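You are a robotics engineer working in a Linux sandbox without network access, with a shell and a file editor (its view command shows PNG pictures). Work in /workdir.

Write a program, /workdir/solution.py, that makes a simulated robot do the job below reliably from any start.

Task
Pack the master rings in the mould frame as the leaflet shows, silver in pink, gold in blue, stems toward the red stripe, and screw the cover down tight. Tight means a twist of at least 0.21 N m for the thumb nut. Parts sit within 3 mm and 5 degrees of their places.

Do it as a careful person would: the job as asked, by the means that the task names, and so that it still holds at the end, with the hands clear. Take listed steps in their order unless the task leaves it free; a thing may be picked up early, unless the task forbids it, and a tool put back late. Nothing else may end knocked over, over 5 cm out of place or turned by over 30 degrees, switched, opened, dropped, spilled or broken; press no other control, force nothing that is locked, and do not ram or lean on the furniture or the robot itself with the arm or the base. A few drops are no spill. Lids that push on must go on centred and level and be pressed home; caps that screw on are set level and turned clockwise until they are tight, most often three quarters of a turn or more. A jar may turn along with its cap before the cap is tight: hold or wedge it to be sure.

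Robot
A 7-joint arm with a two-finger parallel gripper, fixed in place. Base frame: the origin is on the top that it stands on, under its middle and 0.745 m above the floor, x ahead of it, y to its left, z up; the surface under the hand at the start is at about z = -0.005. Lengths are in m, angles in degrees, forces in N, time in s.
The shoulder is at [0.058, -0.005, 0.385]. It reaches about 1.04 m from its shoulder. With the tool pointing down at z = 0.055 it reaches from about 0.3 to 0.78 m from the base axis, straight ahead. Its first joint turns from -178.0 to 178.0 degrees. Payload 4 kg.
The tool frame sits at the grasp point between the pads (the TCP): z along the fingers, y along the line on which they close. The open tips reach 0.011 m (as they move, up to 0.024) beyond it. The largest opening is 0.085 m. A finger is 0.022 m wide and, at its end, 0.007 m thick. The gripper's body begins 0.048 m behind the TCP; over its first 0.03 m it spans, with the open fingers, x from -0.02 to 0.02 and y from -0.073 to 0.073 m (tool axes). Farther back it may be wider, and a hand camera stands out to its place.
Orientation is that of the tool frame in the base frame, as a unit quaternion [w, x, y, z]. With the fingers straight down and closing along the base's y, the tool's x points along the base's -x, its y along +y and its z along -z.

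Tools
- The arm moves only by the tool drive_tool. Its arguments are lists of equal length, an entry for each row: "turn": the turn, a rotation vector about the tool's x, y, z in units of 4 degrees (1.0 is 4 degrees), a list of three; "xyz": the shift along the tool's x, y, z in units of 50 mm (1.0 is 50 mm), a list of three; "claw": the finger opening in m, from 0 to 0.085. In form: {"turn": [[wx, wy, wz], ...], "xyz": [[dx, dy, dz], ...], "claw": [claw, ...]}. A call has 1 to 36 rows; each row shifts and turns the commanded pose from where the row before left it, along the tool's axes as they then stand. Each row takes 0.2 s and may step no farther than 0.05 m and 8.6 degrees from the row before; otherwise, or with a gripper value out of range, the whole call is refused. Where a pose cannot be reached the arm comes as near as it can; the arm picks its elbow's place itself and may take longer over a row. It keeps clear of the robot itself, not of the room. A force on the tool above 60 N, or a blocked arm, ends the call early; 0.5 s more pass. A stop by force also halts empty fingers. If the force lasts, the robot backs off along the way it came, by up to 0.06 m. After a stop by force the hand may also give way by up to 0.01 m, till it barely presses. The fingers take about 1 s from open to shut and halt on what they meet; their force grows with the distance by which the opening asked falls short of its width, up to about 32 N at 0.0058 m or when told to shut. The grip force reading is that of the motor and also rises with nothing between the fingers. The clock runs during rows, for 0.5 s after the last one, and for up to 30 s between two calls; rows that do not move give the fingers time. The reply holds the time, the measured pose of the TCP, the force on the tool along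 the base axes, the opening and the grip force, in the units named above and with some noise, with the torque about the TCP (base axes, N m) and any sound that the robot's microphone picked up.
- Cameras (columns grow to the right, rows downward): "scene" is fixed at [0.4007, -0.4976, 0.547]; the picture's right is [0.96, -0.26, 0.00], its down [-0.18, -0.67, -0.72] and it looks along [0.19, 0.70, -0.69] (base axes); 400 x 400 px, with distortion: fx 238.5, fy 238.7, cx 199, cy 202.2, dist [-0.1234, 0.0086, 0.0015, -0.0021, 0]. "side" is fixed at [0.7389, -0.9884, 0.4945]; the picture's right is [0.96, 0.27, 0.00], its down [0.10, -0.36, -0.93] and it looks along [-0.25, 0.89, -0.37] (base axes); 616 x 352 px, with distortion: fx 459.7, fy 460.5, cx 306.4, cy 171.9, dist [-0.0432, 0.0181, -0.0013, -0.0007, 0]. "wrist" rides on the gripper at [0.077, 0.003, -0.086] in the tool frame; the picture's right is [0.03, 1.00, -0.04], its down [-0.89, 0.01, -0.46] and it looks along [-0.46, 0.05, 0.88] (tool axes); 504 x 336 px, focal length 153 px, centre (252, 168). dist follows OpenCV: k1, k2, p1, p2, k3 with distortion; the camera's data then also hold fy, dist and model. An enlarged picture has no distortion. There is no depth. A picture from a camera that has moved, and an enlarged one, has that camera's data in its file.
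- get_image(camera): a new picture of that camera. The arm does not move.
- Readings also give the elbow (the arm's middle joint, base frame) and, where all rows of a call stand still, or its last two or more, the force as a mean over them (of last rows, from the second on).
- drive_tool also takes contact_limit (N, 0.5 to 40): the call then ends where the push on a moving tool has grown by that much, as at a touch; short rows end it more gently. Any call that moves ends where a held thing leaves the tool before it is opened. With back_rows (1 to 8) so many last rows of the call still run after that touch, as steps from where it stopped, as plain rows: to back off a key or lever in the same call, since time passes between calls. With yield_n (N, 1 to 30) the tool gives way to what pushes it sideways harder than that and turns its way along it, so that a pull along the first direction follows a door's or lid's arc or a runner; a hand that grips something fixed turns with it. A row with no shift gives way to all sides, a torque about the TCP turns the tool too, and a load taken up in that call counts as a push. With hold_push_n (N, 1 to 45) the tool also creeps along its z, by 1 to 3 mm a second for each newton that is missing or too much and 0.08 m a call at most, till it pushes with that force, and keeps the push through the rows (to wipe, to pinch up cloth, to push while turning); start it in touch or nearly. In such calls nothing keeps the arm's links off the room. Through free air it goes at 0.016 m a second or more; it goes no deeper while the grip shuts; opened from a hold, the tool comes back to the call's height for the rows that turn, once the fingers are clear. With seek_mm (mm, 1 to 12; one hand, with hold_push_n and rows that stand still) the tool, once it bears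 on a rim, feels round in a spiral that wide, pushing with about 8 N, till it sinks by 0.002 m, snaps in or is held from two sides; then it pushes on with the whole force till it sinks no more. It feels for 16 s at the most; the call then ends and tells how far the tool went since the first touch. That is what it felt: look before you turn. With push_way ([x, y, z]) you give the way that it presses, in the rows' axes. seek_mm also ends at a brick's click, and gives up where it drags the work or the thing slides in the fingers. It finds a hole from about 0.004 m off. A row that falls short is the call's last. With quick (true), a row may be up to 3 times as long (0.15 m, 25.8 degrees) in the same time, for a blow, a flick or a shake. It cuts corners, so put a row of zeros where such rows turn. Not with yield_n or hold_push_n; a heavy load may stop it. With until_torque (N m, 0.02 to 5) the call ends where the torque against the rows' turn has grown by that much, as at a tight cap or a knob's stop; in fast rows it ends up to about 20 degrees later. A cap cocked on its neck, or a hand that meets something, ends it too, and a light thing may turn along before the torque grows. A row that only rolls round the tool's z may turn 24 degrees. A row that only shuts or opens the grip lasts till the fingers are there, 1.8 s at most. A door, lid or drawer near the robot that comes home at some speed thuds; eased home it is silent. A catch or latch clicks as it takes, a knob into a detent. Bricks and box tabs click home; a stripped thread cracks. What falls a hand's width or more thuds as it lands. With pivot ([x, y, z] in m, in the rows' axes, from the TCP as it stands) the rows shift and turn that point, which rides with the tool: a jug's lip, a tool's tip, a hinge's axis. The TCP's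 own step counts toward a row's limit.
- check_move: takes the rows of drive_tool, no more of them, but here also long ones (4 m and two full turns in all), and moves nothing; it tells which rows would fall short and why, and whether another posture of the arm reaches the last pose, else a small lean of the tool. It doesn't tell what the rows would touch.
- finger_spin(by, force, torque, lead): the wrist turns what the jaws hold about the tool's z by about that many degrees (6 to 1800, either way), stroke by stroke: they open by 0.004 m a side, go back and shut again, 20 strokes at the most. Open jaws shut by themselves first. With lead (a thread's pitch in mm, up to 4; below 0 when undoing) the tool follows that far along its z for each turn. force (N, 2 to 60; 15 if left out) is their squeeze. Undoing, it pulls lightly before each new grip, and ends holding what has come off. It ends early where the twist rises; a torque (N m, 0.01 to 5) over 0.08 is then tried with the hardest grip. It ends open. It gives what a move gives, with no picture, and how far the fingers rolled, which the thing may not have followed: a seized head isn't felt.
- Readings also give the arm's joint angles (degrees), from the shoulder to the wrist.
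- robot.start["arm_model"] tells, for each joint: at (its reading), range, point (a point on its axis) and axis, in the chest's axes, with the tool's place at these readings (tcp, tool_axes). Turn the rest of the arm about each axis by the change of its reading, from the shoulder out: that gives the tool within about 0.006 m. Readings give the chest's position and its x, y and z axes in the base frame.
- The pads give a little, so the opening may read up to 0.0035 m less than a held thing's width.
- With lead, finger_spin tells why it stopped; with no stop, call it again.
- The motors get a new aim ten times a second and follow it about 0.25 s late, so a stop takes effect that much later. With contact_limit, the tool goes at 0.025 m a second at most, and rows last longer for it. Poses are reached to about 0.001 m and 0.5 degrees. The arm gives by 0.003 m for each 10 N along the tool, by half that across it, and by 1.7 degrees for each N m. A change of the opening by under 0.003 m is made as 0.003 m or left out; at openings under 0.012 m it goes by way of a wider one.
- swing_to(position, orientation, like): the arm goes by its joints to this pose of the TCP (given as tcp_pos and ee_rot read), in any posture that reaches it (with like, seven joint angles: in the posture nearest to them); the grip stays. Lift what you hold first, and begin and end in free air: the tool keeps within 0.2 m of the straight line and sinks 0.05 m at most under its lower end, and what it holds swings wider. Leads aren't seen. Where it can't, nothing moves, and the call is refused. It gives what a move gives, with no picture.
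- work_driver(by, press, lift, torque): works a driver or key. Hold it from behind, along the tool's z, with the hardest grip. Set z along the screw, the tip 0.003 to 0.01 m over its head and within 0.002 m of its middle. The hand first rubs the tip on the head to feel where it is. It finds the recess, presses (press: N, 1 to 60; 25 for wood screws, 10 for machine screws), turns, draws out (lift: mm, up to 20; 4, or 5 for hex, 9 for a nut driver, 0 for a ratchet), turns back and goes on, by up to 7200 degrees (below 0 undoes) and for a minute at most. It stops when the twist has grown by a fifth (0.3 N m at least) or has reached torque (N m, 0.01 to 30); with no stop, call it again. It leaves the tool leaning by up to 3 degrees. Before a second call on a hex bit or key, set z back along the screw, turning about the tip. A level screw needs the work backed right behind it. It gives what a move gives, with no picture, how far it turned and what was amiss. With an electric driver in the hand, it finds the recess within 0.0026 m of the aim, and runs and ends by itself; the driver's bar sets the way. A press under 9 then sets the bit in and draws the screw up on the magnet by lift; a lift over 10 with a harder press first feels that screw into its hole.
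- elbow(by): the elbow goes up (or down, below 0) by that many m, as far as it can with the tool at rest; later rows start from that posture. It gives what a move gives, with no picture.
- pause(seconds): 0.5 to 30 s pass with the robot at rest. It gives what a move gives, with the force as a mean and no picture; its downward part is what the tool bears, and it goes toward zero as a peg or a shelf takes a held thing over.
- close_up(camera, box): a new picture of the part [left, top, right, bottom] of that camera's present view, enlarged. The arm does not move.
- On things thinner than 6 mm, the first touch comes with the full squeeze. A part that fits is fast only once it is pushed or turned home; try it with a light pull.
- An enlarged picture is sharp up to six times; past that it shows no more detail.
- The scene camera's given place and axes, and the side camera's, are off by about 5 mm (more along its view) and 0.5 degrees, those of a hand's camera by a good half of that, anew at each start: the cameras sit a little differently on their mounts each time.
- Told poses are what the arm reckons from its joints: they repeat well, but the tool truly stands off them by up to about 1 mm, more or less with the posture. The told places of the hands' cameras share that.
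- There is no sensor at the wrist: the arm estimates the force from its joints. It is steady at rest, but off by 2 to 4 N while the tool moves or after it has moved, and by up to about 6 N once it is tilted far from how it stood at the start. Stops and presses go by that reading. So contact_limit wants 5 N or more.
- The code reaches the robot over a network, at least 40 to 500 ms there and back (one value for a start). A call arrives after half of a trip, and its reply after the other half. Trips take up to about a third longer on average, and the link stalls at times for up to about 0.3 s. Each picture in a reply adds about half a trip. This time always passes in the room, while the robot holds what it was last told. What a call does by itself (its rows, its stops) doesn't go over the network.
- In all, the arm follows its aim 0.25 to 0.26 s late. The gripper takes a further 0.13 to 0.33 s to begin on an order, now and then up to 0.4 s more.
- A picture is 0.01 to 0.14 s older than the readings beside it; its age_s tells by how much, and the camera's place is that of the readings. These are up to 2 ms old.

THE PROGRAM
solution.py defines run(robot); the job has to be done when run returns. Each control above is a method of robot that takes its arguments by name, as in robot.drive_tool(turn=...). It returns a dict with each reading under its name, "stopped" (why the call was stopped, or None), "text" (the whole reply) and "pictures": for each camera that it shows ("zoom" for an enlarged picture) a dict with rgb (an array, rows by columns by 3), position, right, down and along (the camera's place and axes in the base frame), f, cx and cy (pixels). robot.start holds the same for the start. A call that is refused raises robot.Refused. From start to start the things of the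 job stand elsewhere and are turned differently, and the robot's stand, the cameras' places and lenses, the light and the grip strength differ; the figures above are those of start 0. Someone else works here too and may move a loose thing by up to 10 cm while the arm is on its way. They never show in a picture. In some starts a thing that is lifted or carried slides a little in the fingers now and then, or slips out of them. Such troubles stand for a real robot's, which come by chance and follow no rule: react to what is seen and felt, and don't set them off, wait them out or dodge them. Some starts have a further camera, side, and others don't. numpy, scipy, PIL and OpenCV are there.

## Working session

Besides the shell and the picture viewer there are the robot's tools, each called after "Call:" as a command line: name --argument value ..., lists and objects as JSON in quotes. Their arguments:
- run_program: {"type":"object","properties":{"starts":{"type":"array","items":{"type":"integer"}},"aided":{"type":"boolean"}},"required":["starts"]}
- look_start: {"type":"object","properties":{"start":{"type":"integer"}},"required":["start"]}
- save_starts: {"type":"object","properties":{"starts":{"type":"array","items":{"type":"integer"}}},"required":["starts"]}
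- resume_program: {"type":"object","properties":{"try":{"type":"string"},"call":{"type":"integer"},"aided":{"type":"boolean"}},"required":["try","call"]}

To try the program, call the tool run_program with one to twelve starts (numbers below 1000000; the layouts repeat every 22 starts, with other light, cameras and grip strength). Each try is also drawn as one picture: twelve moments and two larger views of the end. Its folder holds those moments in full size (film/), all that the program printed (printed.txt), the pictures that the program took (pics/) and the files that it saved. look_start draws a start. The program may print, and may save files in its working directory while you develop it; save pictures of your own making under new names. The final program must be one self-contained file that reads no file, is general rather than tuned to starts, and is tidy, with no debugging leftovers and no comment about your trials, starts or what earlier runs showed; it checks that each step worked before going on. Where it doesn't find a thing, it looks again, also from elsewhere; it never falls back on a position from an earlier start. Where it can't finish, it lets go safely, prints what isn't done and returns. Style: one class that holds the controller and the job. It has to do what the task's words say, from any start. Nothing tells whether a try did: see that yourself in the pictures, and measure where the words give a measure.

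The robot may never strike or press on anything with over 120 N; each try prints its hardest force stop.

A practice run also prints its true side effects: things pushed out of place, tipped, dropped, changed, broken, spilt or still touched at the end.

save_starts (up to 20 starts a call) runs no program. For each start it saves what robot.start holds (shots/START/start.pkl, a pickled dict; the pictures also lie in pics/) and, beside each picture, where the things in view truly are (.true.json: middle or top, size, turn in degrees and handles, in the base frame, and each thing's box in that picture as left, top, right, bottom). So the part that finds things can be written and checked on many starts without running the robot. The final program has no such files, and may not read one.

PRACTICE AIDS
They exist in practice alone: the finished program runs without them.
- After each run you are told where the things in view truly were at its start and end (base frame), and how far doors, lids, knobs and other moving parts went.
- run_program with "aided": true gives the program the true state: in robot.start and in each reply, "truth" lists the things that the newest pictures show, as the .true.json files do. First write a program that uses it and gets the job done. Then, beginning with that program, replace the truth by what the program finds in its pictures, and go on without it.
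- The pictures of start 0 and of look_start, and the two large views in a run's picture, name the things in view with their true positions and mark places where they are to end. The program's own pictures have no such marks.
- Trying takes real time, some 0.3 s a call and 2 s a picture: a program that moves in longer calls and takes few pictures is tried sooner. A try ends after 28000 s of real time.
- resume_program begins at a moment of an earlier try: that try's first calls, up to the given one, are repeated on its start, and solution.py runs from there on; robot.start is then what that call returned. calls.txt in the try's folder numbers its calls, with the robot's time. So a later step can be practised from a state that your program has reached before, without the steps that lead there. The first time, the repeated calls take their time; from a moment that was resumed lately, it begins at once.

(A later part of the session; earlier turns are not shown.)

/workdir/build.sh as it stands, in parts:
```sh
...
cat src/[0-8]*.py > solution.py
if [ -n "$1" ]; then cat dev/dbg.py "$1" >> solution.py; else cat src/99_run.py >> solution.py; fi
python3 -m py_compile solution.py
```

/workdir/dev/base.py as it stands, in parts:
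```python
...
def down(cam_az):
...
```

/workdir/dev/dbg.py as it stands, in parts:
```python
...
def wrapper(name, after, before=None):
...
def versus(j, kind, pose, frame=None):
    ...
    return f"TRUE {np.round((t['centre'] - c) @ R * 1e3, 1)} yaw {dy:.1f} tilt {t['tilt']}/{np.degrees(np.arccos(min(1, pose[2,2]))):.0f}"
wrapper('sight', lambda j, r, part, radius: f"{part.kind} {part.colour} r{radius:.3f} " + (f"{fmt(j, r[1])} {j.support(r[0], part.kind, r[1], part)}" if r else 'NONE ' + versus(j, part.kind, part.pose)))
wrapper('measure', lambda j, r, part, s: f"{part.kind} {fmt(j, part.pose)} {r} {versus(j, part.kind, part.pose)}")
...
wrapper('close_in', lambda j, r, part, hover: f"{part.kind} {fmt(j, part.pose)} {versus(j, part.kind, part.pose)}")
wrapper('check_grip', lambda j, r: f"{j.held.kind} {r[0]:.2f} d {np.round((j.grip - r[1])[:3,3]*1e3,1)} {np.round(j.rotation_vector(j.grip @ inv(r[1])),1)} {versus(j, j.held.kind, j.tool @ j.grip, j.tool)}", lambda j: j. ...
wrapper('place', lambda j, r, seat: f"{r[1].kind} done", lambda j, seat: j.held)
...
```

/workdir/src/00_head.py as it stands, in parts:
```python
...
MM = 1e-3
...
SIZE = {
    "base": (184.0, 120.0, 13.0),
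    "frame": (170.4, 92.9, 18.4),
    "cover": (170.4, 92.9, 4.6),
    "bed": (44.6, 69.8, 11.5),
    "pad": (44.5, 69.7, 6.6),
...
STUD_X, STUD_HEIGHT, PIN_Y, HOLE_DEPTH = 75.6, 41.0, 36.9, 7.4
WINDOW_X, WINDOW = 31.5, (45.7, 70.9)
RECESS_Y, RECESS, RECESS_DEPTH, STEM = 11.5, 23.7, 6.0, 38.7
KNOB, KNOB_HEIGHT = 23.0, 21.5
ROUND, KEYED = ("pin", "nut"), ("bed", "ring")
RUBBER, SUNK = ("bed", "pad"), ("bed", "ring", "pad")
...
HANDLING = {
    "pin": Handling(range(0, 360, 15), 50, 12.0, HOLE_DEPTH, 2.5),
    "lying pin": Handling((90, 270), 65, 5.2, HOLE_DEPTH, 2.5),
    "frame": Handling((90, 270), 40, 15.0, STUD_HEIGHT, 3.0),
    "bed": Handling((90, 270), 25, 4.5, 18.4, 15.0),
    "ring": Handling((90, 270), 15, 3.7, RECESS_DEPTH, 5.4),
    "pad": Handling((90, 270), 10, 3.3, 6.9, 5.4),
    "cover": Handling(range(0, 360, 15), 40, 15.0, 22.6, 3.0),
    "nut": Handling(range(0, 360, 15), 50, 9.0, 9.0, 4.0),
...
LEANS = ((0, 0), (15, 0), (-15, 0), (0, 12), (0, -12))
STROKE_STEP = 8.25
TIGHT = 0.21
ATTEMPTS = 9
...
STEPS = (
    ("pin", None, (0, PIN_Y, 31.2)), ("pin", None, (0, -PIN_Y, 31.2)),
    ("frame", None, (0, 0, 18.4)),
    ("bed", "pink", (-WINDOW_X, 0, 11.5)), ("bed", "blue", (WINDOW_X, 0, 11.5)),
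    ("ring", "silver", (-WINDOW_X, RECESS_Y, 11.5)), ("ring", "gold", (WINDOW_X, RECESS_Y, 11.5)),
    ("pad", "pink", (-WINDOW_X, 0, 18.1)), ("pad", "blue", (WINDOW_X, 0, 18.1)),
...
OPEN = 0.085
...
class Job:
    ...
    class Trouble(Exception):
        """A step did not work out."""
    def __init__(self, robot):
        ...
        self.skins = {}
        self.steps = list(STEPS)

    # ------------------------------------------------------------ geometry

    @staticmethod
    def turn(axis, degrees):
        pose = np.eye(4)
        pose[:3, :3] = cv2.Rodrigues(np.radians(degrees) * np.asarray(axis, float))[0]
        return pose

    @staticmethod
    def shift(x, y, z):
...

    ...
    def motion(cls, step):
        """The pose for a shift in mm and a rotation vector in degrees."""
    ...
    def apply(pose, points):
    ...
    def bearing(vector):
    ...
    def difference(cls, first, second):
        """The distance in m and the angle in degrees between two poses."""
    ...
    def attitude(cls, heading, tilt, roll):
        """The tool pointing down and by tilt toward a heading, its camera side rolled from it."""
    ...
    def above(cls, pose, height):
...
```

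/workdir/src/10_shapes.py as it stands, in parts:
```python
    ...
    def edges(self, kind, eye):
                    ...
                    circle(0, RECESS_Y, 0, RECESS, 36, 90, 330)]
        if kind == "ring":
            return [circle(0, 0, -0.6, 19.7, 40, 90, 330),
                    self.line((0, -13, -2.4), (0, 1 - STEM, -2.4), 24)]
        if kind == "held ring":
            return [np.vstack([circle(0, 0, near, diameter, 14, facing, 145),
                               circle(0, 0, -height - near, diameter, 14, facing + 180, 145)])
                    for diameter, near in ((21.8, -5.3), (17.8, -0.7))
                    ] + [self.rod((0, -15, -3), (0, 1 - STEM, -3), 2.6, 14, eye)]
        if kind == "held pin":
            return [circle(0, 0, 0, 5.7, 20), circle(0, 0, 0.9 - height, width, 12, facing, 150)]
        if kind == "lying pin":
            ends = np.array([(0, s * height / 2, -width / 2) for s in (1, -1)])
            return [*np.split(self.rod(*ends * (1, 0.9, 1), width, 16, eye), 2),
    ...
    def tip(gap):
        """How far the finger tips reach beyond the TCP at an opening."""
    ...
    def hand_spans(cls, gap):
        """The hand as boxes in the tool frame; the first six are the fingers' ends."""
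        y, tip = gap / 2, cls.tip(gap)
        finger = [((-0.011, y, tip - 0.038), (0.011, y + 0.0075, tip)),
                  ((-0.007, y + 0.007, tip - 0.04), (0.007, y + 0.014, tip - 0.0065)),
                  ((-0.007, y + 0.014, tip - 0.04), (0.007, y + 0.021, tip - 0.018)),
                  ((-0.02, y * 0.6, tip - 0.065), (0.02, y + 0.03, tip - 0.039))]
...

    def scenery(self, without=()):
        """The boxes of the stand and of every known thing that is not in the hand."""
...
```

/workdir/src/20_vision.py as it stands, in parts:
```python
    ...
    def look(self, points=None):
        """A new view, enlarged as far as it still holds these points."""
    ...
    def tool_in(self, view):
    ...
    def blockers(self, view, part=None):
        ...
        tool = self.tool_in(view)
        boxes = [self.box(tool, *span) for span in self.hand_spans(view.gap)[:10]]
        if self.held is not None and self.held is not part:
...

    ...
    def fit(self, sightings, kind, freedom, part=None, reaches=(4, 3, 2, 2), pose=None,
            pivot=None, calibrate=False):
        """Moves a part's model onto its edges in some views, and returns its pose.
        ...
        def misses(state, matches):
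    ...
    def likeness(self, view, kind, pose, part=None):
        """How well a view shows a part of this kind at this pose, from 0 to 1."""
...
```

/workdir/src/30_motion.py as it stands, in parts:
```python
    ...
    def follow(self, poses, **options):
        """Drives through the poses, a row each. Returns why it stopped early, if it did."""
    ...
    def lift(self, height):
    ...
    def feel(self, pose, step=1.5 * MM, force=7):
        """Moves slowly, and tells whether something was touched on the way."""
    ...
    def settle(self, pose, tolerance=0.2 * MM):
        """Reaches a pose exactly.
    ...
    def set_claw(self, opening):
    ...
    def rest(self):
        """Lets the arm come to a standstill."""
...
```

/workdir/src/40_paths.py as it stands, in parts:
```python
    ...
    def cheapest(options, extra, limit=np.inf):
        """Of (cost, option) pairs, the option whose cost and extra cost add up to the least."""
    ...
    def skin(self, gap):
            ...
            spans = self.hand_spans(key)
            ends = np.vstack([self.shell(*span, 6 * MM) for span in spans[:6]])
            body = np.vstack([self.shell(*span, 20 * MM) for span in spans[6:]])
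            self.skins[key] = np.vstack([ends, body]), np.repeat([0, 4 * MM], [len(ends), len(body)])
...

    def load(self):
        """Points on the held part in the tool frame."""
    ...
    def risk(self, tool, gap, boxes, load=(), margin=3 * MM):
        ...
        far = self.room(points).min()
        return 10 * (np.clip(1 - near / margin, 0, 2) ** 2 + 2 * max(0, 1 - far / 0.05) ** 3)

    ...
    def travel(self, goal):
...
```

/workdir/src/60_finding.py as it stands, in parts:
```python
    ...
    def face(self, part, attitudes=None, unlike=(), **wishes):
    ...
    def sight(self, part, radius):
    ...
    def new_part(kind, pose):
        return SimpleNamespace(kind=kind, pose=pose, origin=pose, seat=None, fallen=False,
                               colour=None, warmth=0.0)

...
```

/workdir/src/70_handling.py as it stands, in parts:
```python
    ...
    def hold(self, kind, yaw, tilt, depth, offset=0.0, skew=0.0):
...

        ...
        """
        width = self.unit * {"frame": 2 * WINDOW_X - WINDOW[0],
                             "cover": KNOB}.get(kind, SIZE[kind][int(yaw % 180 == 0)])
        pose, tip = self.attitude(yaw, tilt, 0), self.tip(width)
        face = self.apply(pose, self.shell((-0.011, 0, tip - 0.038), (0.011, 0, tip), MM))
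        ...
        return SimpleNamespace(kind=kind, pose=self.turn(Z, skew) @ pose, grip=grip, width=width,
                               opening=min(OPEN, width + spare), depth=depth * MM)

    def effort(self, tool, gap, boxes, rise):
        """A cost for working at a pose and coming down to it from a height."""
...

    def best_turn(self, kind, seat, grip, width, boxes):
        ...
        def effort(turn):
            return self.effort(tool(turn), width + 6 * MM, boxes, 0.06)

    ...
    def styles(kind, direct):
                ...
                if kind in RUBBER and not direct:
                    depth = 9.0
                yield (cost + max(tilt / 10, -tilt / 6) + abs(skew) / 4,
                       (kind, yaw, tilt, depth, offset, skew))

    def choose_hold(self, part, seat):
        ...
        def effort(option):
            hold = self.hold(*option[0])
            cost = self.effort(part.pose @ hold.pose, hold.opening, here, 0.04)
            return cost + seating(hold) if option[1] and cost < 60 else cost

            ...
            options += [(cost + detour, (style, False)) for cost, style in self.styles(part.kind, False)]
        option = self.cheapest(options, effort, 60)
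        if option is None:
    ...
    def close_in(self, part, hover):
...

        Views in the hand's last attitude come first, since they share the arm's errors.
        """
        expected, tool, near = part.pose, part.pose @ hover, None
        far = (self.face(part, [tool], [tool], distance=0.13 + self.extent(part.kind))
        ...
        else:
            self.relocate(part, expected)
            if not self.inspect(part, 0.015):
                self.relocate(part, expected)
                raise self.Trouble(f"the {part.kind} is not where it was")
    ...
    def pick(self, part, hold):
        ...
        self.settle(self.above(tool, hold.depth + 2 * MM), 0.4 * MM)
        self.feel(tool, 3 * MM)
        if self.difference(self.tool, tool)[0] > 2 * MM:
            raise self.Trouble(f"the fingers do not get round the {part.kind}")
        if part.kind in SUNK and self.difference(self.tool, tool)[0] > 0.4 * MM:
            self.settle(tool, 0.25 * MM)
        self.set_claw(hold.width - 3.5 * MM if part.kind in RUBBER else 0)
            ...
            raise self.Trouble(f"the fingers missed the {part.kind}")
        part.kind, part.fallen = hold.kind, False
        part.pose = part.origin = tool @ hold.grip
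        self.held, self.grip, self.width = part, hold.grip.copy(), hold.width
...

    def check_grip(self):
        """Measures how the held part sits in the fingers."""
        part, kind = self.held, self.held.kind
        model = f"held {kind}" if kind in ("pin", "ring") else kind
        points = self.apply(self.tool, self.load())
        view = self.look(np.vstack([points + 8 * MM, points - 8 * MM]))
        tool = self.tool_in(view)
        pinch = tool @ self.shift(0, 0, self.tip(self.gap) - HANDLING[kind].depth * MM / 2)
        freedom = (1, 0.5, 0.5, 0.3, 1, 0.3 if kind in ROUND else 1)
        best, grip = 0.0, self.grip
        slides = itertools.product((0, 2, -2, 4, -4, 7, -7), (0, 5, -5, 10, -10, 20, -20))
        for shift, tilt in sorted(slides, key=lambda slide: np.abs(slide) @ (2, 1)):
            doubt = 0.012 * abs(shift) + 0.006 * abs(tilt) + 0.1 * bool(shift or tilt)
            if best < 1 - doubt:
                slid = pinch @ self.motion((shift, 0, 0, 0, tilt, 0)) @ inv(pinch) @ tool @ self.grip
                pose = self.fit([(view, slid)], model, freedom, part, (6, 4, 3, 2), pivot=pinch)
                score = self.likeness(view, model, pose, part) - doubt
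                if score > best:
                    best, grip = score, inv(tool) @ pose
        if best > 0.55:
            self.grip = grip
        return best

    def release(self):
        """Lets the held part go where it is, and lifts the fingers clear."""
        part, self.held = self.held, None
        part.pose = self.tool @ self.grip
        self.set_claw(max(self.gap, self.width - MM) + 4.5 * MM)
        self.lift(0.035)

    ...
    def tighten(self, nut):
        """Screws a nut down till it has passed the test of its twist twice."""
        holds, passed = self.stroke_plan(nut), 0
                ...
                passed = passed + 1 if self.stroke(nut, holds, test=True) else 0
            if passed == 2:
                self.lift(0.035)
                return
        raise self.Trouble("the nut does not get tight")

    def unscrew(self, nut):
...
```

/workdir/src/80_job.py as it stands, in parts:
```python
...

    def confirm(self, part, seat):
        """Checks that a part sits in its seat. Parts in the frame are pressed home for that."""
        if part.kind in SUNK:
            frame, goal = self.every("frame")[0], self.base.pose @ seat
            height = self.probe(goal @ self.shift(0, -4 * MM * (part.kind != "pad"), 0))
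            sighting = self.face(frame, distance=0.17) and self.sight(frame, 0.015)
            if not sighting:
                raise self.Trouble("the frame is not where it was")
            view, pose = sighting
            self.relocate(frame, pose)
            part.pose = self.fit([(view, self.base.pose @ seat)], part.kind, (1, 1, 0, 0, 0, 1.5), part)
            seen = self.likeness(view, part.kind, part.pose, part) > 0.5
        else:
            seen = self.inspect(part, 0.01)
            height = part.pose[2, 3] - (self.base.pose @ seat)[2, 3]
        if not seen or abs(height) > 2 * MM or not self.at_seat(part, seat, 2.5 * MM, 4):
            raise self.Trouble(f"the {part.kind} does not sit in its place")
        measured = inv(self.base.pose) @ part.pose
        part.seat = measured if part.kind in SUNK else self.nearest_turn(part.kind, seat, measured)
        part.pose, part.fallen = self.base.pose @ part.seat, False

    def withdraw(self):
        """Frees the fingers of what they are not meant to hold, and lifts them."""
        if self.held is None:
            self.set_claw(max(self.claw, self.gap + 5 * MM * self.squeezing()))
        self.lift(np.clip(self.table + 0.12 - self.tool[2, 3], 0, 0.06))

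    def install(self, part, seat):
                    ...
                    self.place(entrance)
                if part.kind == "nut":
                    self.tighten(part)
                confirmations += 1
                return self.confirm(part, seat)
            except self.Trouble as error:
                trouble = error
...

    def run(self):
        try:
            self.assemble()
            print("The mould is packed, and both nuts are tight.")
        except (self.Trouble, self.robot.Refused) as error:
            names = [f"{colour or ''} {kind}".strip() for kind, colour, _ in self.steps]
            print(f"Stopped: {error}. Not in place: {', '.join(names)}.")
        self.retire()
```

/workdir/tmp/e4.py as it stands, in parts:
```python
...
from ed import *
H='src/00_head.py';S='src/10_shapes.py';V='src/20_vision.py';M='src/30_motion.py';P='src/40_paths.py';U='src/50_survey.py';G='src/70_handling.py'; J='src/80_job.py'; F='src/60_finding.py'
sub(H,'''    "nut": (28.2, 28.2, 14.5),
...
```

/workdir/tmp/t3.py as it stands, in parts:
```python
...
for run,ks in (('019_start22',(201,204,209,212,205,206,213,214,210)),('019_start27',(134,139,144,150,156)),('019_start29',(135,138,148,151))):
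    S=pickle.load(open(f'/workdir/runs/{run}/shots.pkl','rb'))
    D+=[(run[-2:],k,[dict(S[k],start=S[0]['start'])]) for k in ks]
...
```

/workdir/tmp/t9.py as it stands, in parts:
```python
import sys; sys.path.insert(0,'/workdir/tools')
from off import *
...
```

```bash
cd /workdir && cat > tmp/e5.py <<'E'
import sys; sys.path.insert(0,'/workdir/tools')
from ed import *
sub('src/00_head.py','''15.0, STUD_HEIGHT, 3.0),''','''15.0, STUD_HEIGHT, 5.0),''')
sub('src/00_head.py','''3.7, RECESS_DEPTH, 5.4),''','''3.7, RECESS_DEPTH, 5.8),''')
sub('src/00_head.py','''15.0, 22.6, 3.0),''','''15.0, 22.6, 4.0),''')
sub('src/00_head.py','''RECESS_Y, RECESS, RECESS_DEPTH, STEM = 11.5, 23.7, 6.0, 38.7
''','''RECESS_Y, RECESS, RECESS_DEPTH = 11.5, 23.7, 6.0
STEM, STEM_WIDTH = 38.7, 2.6
''')
sub('src/00_head.py','''STROKE_STEP = 8.25
''','''# How a held part may have slid: along the fingers' width and down (mm), and round (degrees).
SLIDES = [*itertools.product((0,), (0, 2, 4, 6, 8, 11), (0, 6, -6, 12, -12, 20, -20)),
          *itertools.product((3, -3, 6, -6), (0,), (0,))]
STROKE_STEP = 8.25
SEATED = 1.1 * MM
''')
sub('src/10_shapes.py','''(0, 1 - STEM, -3), 2.6, 14, eye)]''','''(0, 1 - STEM, -3), STEM_WIDTH, 14, eye)]''')
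sub('src/10_shapes.py','''the first six are''','''the first eight are''')
sub('src/10_shapes.py','''                  ((-0.007, y + 0.007, tip - 0.04), (0.007, y + 0.014, tip - 0.0065)),
''','''                  ((-0.007, y + 0.007, tip - 0.007), (0.007, y + 0.0098, tip - 0.003)),
                  ((-0.007, y + 0.007, tip - 0.04), (0.007, y + 0.014, tip - 0.0065)),
''')
sub('src/20_vision.py','self.hand_spans(view.gap)[:10]','self.hand_spans(view.gap)[:12]')
sub('src/40_paths.py','spans[:6]','spans[:8]'); sub('src/40_paths.py','spans[6:]','spans[8:]')
sub('src/40_paths.py','''        return 10 * (np.clip(1 - near / margin, 0, 2) ** 2 + 2 * max(0, 1 - far / 0.05) ** 3)''',
'''        closeness = np.clip(1 - near / margin, 0, 2)
        return 10 * (closeness ** 2 * max(1, closeness) + 2 * max(0, 1 - far / 0.05) ** 3)''')
sub('src/60_finding.py','''colour=None, warmth=0.0)''','''colour=None, warmth=0.0, misses=[])''')
method('src/60_finding.py','probe','''
    def probe(self, pose, home=False):
        """Feels for a face with the shut fingers, and returns its height over pose.

        With home, a face that stands high is pressed and rubbed in circles till it sinks in.
        """
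        boxes, options = self.scenery(self.every("ring") + self.every("pad") + self.every("bed")), []
        for yaw, tilt in itertools.product(range(0, 360, 90), range(-20, 21, 4)):
            tool = pose @ self.attitude(yaw, tilt, 0) @ self.shift(0, 0, -self.tip(0))
            tool = self.above(tool, 0.011 * np.sin(np.radians(abs(tilt))))
            options.append((abs(tilt) / 2 + self.difference(self.tool, tool)[1] / 200, tool))
        tool = self.cheapest(options, lambda tool: self.effort(self.above(tool, 4 * MM), 0, boxes, 0.05))
        if tool is None:
            raise self.Trouble("the mould is out of reach")
        self.travel(self.above(tool, 0.04))
        self.set_claw(0)
        self.feel(self.above(tool, 0.012), 5 * MM, 12)
        heights = [np.inf]
        for attempt in range(5):
            self.feel(self.above(tool, -0.012), 1 * MM, 6)
            self.rest()
            heights.append(self.tool[2, 3] - tool[2, 3])
            if heights[-1] < SEATED if home else abs(heights[-1] - heights[-2]) < 0.5 * MM:
                break
            if home and 0 < attempt < 4:
                self.follow([self.tool] * 3, hold_push_n=12, seek_mm=5)
            self.lift(4 * MM)
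        self.lift(0.04)
        return heights[-1] if home else np.mean(heights[-2:])
''')
sub('src/70_handling.py','''        width = self.unit * {"frame": 2 * WINDOW_X - WINDOW[0],
                             "cover": KNOB}.get(kind, SIZE[kind][int(yaw % 180 == 0)])
''','''        widths = {"frame": 2 * WINDOW_X - WINDOW[0], "cover": KNOB,
                  "ring": STEM_WIDTH if offset else SIZE["ring"][0]}
        width = self.unit * widths.get(kind, SIZE[kind][int(yaw % 180 == 0)])
''')
sub('src/70_handling.py','''opening=min(OPEN, width + spare), depth=depth * MM)''','''opening=np.clip(width + spare, 0.0125, OPEN), depth=depth * MM,
                               side=(yaw, offset))''')
sub('src/70_handling.py','''self.effort(tool(turn), width + 6 * MM, boxes, 0.06)''','''self.effort(tool(turn), width + self.slack(kind), boxes, 0.06)''')
sub('src/70_handling.py','''    def effort(self, tool, gap, boxes, rise):''','''    @staticmethod
    def slack(kind):
        """How far the fingers open to let go. Wider round a ring, they would wedge in the frame."""
        return (1.8 if kind == "ring" else 4.5) * MM

    def effort(self, tool, gap, boxes, rise):''')
sub('src/70_handling.py','''        if kind == "lying pin":
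            sides =''','''        if kind == "ring":
            sides += [(12, yaw, -24) for yaw in handling.yaws]
            sides += [] if direct else [(4, yaw, 0) for yaw in (55, 125, 235, 305)]
        if kind == "lying pin":
            sides =''')
sub('src/70_handling.py','''                    depth = 9.0
''','''                    depth = 9.0
                if kind == "ring" and offset:
                    depth = 5.0
''')
sub('src/70_handling.py','''            cost = self.effort(part.pose @ hold.pose, hold.opening, here, 0.04)
''','''            cost = (self.effort(part.pose @ hold.pose, hold.opening, here, 0.04)
                    + 8 * part.misses.count(hold.side))
''')
sub('src/70_handling.py','''if option[1] and cost < 60 else cost''','''if option[1] and cost < 120 else cost''')
sub('src/70_handling.py','''self.cheapest(options, effort, 60)''','''self.cheapest(options, effort, 120)''')
sub('src/70_handling.py','''        else:
            self.relocate(part, expected)
            if not self.inspect''','''        elif near or not far or self.held is None or self.held.kind not in ("frame", "cover"):
            self.relocate(part, expected)
            if not self.inspect''')
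sub('src/70_handling.py','''        Views in the hand's last attitude come first, since they share the arm's errors.
''','''        Views in the hand's last attitude come first, since they share the arm's errors.
        A plate in the hand may hide the mould from near by; then the far view has to do.
''')
sub('src/70_handling.py','''        self.feel(tool, 3 * MM)
        if self.difference(self.tool, tool)[0] > 2 * MM:''','''        part.misses.append(hold.side)
        touched = self.feel(tool, 3 * MM)
        if self.difference(self.tool, tool)[0] > 2 * MM:''')
sub('src/70_handling.py','''if part.kind in SUNK and self.difference(self.tool, tool)[0] > 0.4 * MM:
            self.settle(tool, 0.25 * MM)''','''if (part.kind in SUNK and not touched and not self.lies_on(part, self.base)
                and self.difference(self.tool, tool)[0] > 0.4 * MM):
            self.settle(tool, 0.25 * MM)''')
sub('src/70_handling.py','''        part.kind, part.fallen = hold.kind, False
''','''        part.kind, part.fallen, part.misses = hold.kind, False, []
''')
method('src/70_handling.py','check_grip','''
    def check_grip(self):
        """Measures how the held part sits in the fingers.

        One view cannot tell a shift from a slide down, and the latter is far likelier.
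        """
        part, kind = self.held, self.held.kind
        model = f"held {kind}" if kind in ("pin", "ring") else kind
        points = self.apply(self.tool, self.load())
        view = self.look(np.vstack([points + 8 * MM, points - 8 * MM, points - 0.012 * Z]))
        tool = self.tool_in(view)
        pinch = self.apply(tool, Z * (self.tip(self.gap) - HANDLING[kind].depth * MM / 2))
        pinch = self.shift(*pinch) @ self.attitude(self.bearing(tool[:3, 1]) + 90, 0, 0)
        freedom = (0.25, 0.4, 1.5, 0.3, 1.5, 0.3 if kind in ROUND else 1)
        known = tool @ self.grip

        def fitted(slide):
            slid = pinch @ self.motion((slide[0], 0, slide[1], 0, slide[2], 0)) @ inv(pinch) @ known
            return self.fit([(view, slid)], model, freedom, part, (6, 4, 3, 2), pivot=pinch)

        slides = [(np.abs(slide) @ (0.04, 0.01, 0.006) + 0.08 * any(slide), slide) for slide in SLIDES]
        slide = self.cheapest(slides, lambda slide: 1 - self.likeness(view, model, fitted(slide), part), 0.5)
        if slide is not None:
            pose = fitted(slide)
            self.grip = inv(tool) @ self.above(pose, min(0, known[2, 3] - pose[2, 3]))
''')
sub('src/70_handling.py','''        self.set_claw(max(self.gap, self.width - MM) + 4.5 * MM)
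''','''        self.set_claw(max(self.gap, self.width - 0.3 * MM) + self.slack(part.kind))
''')
sub('src/70_handling.py','''        """Screws a nut down till it has passed the test of its twist twice."""''','''        """Screws a nut down. Tells whether it has passed the test of its twist twice."""''')
sub('src/70_handling.py','''            if passed == 2:
                self.lift(0.035)
                return
        raise self.Trouble("the nut does not get tight")
''','''            if passed == 2:
                break
        self.lift(0.035)
        return passed == 2
''')
method('src/80_job.py','confirm','''
    def confirm(self, part, seat):
        """Checks that a part sits in its seat. Parts in the frame are pressed home for that."""
        if part.kind in SUNK:
            frame, goal = self.every("frame")[0], self.base.pose @ seat
            spots = (-4,) if part.kind == "ring" else (20, -20)
            heights = [self.probe(goal @ self.shift(0, y * self.unit, 0), True) for y in spots]
            sighting = self.face(frame, distance=0.17) and self.sight(frame, 0.015)
            if not sighting:
                if self.find_again(self.base):
                    self.probe(frame.pose, True)
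                raise self.Trouble("the frame is not where it was")
            view, pose = sighting
            self.relocate(frame, pose)
            part.pose = self.fit([(view, self.base.pose @ seat)], part.kind, (1, 1, 0, 0, 0, 1.5), part)
            seated = (-2 * MM < min(heights) and max(heights) < SEATED + 0.4 * MM
                      and self.likeness(view, part.kind, part.pose, part) > 0.5)
        else:
            seated = (self.inspect(part, 0.01)
                      and abs(part.pose[2, 3] - (self.base.pose @ seat)[2, 3]) < 2 * MM)
        if not seated or not self.at_seat(part, seat, 2.5 * MM, 4):
            raise self.Trouble(f"the {part.kind} does not sit in its place")
        measured = inv(self.base.pose) @ part.pose
        part.seat = measured if part.kind in SUNK else self.nearest_turn(part.kind, seat, measured)
        part.pose, part.fallen = self.base.pose @ part.seat, False
''')
sub('src/80_job.py','''                if part.kind == "nut":
                    self.tighten(part)
                confirmations += 1
                return self.confirm(part, seat)
''','''                firm = part.kind != "nut" or self.tighten(part)
                confirmations += 1
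                self.confirm(part, seat)
                if not firm:
                    self.faults.append("a nut is down but does not show the full twist")
                return
''')
sub('src/00_head.py','''        self.steps = list(STEPS)
''','''        self.steps, self.faults = list(STEPS), []
''')
method('src/80_job.py','run','''
    def run(self):
        try:
            self.assemble()
        except (self.Trouble, self.robot.Refused) as error:
            names = [f"{colour or ''} {kind}".strip() for kind, colour, _ in self.steps]
            self.faults += [str(error), f"not in place: {', '.join(names)}"]
        self.retire()
        print(f"Not done: {'; '.join(self.faults)}." if self.faults
              else "The mould is packed, and both nuts are tight.")
''')
sub('dev/dbg.py','''f"{j.held.kind} {r[0]:.2f} d''','''f"{j.held.kind} d''')
E
python3 tmp/e5.py && ./build.sh dev/t_full.py && for s in 44 50 51 55; do python3 tools/mz.py 022_start$s | tail -5 | cut -c1-160; done; cat tools/mz.py
```

```text
#1964 f44.7 shut 16: 41 open 37 back 24 
#1968 f45.7 shut 23: -5! open 25 back 25 back 28 back 20 back 23 back 19 back 22 back 24 
#1978 f44.3 shut 27: 41 46 64 69 66 70 78 80 84 69 75 64 open 31 back 32 
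#1993 f44.7 shut 29: -16! open 26 back 37 back 22 back 15 back 21 back 19 back 20 back 18 
#2003 f44.9 shut 19: 80 52 53 38 34 32 46 42 69 90 73 60 open 24 back 40
#1785 f27.2 shut 32: 55 open 29 back 18 
#1789 f26.7 shut 21: 37! open 34 back 29 back 38 back 31 back 22 back 24 back 28 back 20 
#1799 f26.8 shut 7: 50 47 42 47 51 30 26 21 22 30 40 68 open 28 back 20 
#1814 f26.7 shut 23: 14! open 33 back 14 back 29 back 30 back 24 back 30 back 38 back 30 
#1824 f26.4 shut 23: 66 55 58 62 71 35 28 42 24 27 46 57 open 28 back 29
#1008 f39.7 shut 28: 44 open 38 back 20 
#1012 f39.4 shut 23: -3! open 16 back 22 back 32 back 37 back 30 back 25 back 25 back 9 
#1022 f39.5 shut 8: 49 44 40 42 55 62 57 75 62 29 60 60 open 18 back 18 
#1037 f39.8 shut 22: 2! open 18 back 22 back 22 back 0 back 25 back 26 back 21 back 26 
#1047 f40.4 shut 19: 60 73 54 51 44 32 33 53 69 68 56 47 open 35 back 25
#985 f34.8 shut 27: 7 open -7 back 21 
#989 f35.1 shut 2: 8! open 23 back 12 back 38 back 32 back 31 back 30 back 27 back 15 
#999 f34.5 shut 12: 55 56 36 49 48 56 77 71 60 42 48 52 open 7 back 26 
#1014 f35.0 shut 19: 2! open 13 back 34 back 21 back 37 back 32 back 23 back 19 back 23 
#1024 f34.8 shut 17: 55 60 49 32 32 31 50 59 69 56 34 29 open 9 back 27
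import re,sys
out=[]
for l in open('/workdir/runs/'+sys.argv[1]+'/log.txt'):
    m=re.match(r'#(\d+) t\S+ (\S*) (\d+) .*q \[(.*?)\] F \[(.*?)\] M \[(.*?)\] gap (\S+) (\S+)(.*)',l)
    if m and 'stroke' in m[2]:
        mz=round(100*float(m[6].split(', ')[2])); shut=float(m[8])>5
        if 'claw' in m[2]: out.append(f'\n#{m[1]} f{m[8]} shut {mz}:' if shut else f'open {mz}')
        elif not shut: out.append(f'back {mz}')
        else: out.append(f"{mz}"+('!' if m[9].strip() else '')+(f"(g{m[7]})" if len(sys.argv)>2 else ''))
print(' '.join(out))
```

```bash
cd /workdir && cat > tools/cg.py <<'E'
# replays check_grip on the recorded shots of runs
import sys; sys.path.insert(0,'/workdir/tools')
from off import *
src=open('/workdir/dev/dbg.py').read(); exec(src[src.index('NAME ='):src.index("wrapper('sight'")])
for run in sys.argv[1:]:
    S=pickle.load(open(f'/workdir/runs/{run}/shots.pkl','rb')); grip=None; out=''; n=0
    for k,s in enumerate(S):
        if '/pick/' in s['who']: grip=None
        if 'check_grip' not in s['who']: continue
        j,v=restore(S,k); j.robot.truth=s['truth']
        if grip is None: out+=f'\n{k} {j.held.kind}'; n=0
        else: j.grip=grip
        n+=1
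        if n>4: continue
        g0=j.grip.copy(); j.look=lambda p: v; t=time.time(); j.check_grip(); grip=j.grip
        e=versus(j,j.held.kind,j.tool@j.grip,j.tool)
        import re; m=re.match(r'TRUE \[(.*)\] yaw (\S+) tilt (\S+)',e)
        if m: out+=' ('+','.join(m[1].split())+')'+('' if m[3] in('0/0','0/1','1/0','1/1') else m[3])+('!' if np.allclose(g0,grip) else '')+(f' {time.time()-t:.0f}s' if time.time()-t>3 else '')
    print(run,out.replace('\n','; '),flush=True)
E
export OMP_NUM_THREADS=1; (python3 tools/cg.py 022_start44 022_start45 022_start51 > tmp/p1.txt 2>&1 & python3 tools/cg.py 022_start50 022_start53 022_start55 > tmp/p2.txt 2>&1; wait); cat tmp/p1.txt tmp/p2.txt
```

```text
022_start44 ; 94 pin (-0.8,0.,-0.7) (-0.5,-0.3,-0.7); 102 pin (0.1,-0.2,-0.6) (0.2,0.1,-0.5); 110 frame (-0.4,-0.3,0.1) (-0.9,-0.3,-0.1); 118 bed (-0.3,-0.,-1.8) (0.4,0.5,-1.5); 131 bed (-0.6,0.2,-2.2); 140 bed (0.,0.2,-1.4) (0.,0.,-2.1); 147 ring (-0.1,-0.,-0.1)0/3 (0.5,-0.8,0.2)2/1 (0.4,-0.3,0.1)3/1 (-0.6,0.,0.8)4/0; 185 ring (-0.5,-0.4,0.1)0/3; 192 ring (-0.3,0.2,-0.4)180/2 (0.5,-0.3,-0.5)178/2; 220 ring (-0.1,0.2,-0.3)0/2 (-0.6,-0.1,-0.3)2/2 (-0.2,-0.1,0.6)3/0 (-0.6,-0.4,0.9)4/0; 247 pad (-1.,-0.1,-1.2) (-0.2,-0.8,-3.)5/6; 262 pad (-0.1,-0.4,-0.6) (-1.,0.3,-1.6); 269 cover (0.2,0.1,-0.2) (-1.2,0.3,-1.); 277 nut (-0.6,-0.2,-0.1) (-1.2,0.1,0.2); 287 nut (-0.5,-0.5,-0.1) (-0.8,-0.6,-0.3) (-1.2,-0.2,-0.) (-0.6,-0.1,-0.1)
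022_start45 ; 94 pin (-0.6,0.1,-0.4) (0.1,0.6,-1.); 102 pin (-0.,0.9,-0.7) (-0.1,0.7,0.1); 110 frame (-0.3,0.3,-0.) (-0.5,0.2,-0.5); 118 bed (0.4,0.2,-1.3) (0.6,0.2,-2.7); 125 bed (-0.,-0.1,-0.5) (0.1,-0.6,-1.); 132 ring (0.5,-0.2,-1.4)0/2 (0.6,0.2,-2.5)2/2; 139 ring (0.8,0.1,-0.6)0/2 (0.4,-0.6,-3.)1/4; 146 pad (-0.6,0.3,-0.7) (-0.5,0.3,-0.8); 153 pad (1.1,0.2,-1.2) (0.6,0.3,-1.6); 160 cover (0.4,0.3,-0.5) (-0.1,-0.5,-0.8) (0.3,0.3,0.2)3/3 (-0.,0.4,0.5)4/4; 200 cover (0.3,0.5,-0.6); 211 cover (-0.7,0.6,-0.6) (-0.2,0.4,-0.2)15/15; 229 cover (0.2,0.5,-0.5) (0.1,0.2,-0.5)15/15; 247 cover (-0.2,0.7,-1.)
022_start51 ; 94 pin (-1.2,0.1,1.4) (-1.2,0.,0.3); 102 pin (-0.1,0.3,-0.1) (-0.7,0.2,-0.4); 110 frame (0.6,0.1,-0.5) (0.7,0.,0.4); 118 bed (0.3,-0.,-0.9); 127 bed (-0.4,-0.8,-0.8) (0.6,-0.2,-1.4); 134 ring (-0.5,-0.,0.2) (-0.1,0.1,-0.2); 141 ring (-0.3,0.5,-0.3) (0.2,0.4,-1.2) (0.2,-0.3,-0.5)3/2; 149 pad (0.5,-0.3,-0.8) (0.4,0.,-1.6); 158 pad (0.,-0.1,-0.3) (-0.4,-0.1,-1.5); 165 cover (0.5,-0.4,0.4) (-0.2,0.4,-0.6)!; 173 nut (-0.4,0.1,0.6) (-0.9,-0.3,-0.7); 183 nut (0.1,-0.7,0.4) (-0.1,0.2,0.1)
022_start50 ; 94 pin (-0.7,-0.1,0.5) (-1.1,0.2,-0.2); 102 pin (-0.8,-0.2,1.3) (-1.2,0.2,0.4); 110 frame (0.9,-0.3,0.3) (0.3,1.7,0.4) (-0.8,0.5,0.5) (-0.5,1.5,0.1); 133 bed (-0.3,1.1,0.1) (-0.4,1.4,-2.8)0/2; 150 bed (0.4,1.,-1.); 165 bed (0.2,1.7,-0.8) (-0.3,1.4,-1.7); 172 ring (0.6,0.5,-0.3) (-1.1,1.3,-0.1) (-0.8,0.6,-1.4)6/2 (-1.1,1.8,0.3)6/5; 210 ring (-0.2,1.2,0.1) (-0.7,1.4,-1.1)3/4 (-0.2,1.2,-0.4)2/1 (-0.4,1.4,-0.); 226 ring (0.4,1.5,-0.4)0/3 (-0.8,0.7,-1.2)1/2 (-1.,1.3,-0.5)3/3; 243 ring (-0.8,0.7,1.5)10/1 (-1.3,1.3,-0.7)1/5 (-1.2,1.1,0.)1/5; 256 pad (-1.,1.2,-0.) (-1.1,1.5,-0.9); 263 pad (0.3,0.6,0.1) (0.1,0.7,-0.1); 270 cover (-0.6,-0.1,-0.) (0.1,0.,-0.1); 280 nut (0.6,0.9,0.8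) (-0.5,0.6,0.2); 292 nut (-1.6,0.2,1.7) (-1.2,-0.5,0.5)
022_start53 ; 94 pin (0.1,-1.,0.1) (-0.6,-0.7,0.2); 102 pin (0.1,-0.,-0.6) (0.1,-0.4,0.1); 110 frame (-0.2,-0.1,0.2) (1.,0.7,-0.1) (1.3,0.4,-0.5); 119 bed (0.7,0.1,-0.9); 134 bed (-0.2,-0.2,-0.2)35/35 (-0.,0.,-1.2); 141 bed (0.4,-0.1,-0.6) (-0.5,0.1,-1.1); 148 ring (-0.2,0.5,0.4) (-0.4,0.1,0.5)5/1 (-0.3,0.5,0.6)3/1 (-1.1,0.2,1.3)4/0
022_start55 ; 94 pin (-0.4,0.1,0.2) (-0.2,-0.3,0.1); 102 pin (-0.5,-0.3,0.5) (0.1,0.1,0.8); 110 frame (0.3,0.7,0.5) (0.3,0.2,-0.5); 118 bed (-0.3,-0.2,0.5)! (0.1,0.1,-1.3); 125 bed (-0.5,0.3,-0.9) (0.6,0.1,-1.2); 132 ring (-0.2,0.7,-0.3) (0.2,0.1,0.1) (0.4,0.4,-1.)5/7 (-0.1,0.1,-1.7)4/6; 148 ring (0.1,-0.4,-0.5) (-0.3,-0.3,-0.1); 155 pad (-0.1,0.4,-0.6) (-0.1,0.,-0.7); 162 pad (-0.2,0.,-0.3) (-0.2,-0.5,-1.2); 169 cover (-0.5,-0.1,-0.1) (0.4,0.2,-0.3); 177 nut (-0.5,-0.2,-0.2) (-0.4,-0.4,-0.3); 187 nut (-0.1,0.3,0.5) (-0.,0.4,-0.)
```

```bash
cd /workdir && wc -l src/*.py && export OMP_NUM_THREADS=1 && cat tools/planall.sh && time bash tools/planall.sh 2>&1 | tail -60
```

```text
  178 src/00_head.py
  130 src/10_shapes.py
  296 src/20_vision.py
  144 src/30_motion.py
  138 src/40_paths.py
  137 src/50_survey.py
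  246 src/60_finding.py
  320 src/70_handling.py
  153 src/80_job.py
    3 src/99_run.py
 1745 total
cd /workdir; (python3 tools/plan.py 22 23 24 25 26 27 28 29 30 31 > tmp/p1.txt 2>&1 & python3 tools/plan.py 32 33 34 35 36 37 38 39 40 41 > tmp/p2.txt 2>&1; wait); cat tmp/p1.txt tmp/p2.txt
0 frame(r0.14,35):t-25 2/0; ring(r0.45,-13):t-5 5/6; pad(r0.83,-90):RELAY t25 0; -> r0.28 t0 
1 cover(r0.18,22):t-20 0/0
2 ring(r0.50,11):t15 2/7; pad(r0.85,54):RELAY t45 2; -> r0.28 t0 ; nut(r0.85,27):t45 10/0
3 cover(r0.16,5):t-20 1/0; stroke 21 t-8
4 frame(r0.23,-82):t15 4/0; pad(r0.92,39):RELAY t55 2; -> r0.38 t0 
5 
6 
7 ring(r0.49,34):t-5 1/6; pad(r0.79,68):RELAY t35 2; -> r0.45 t0 ; nut(r0.79,-15):t20 0/0
8 frame(r0.18,-71):t-25 2/0; pad(r0.87,-90):RELAY t35 0; -> r0.37 t0 
9 bed(r0.13,-11):RELAY t-25 0; -> r0.31 t0 ; stroke 13 t-8
10 ring(r0.74,62):t10 1/8; ring(r0.69,61):t0 0/7; pad(r0.88,42):RELAY t50 2; -> r0.68 t0 
11 
12 bed(r0.44,29):t10 8/0; ring(r0.50,81):t0 0/7; ring(r0.44,80):t0 0/7; pad(r0.86,47):RELAY t45 1; -> r0.63 t0 ; cover(r0.19,51):t-20 0/0
13 bed(r0.18,-45):t-20 0/1; pad(r0.79,35):RELAY t20 0; -> r0.33 t0 
14 pad(r0.83,-85):RELAY t25 0; -> r0.67 t0 
15 frame(r0.24,15):t-20 0/0; bed(r0.84,-77):RELAY t30 21; -> r0.64 t0 ; pad(r0.80,-57):RELAY t35 2; -> r0.64 t0 
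16 frame(r0.17,19):t-20 1/0; pad(r0.80,48):RELAY t30 0; -> r0.46 t0 ; nut(r0.84,30):t-30 1/0
17 pad(r0.88,82):RELAY t40 0; -> r0.41 t0 ; nut(r0.81,-68):t25 0/0
18 frame(r0.18,22):t-20 0/0
19 pad(r0.89,43):RELAY t50 2; -> r0.38 t0 ; nut(r0.84,-22):t30 0/0
real	0m52.554s
user	1m37.470s
sys	0m1.517s
```

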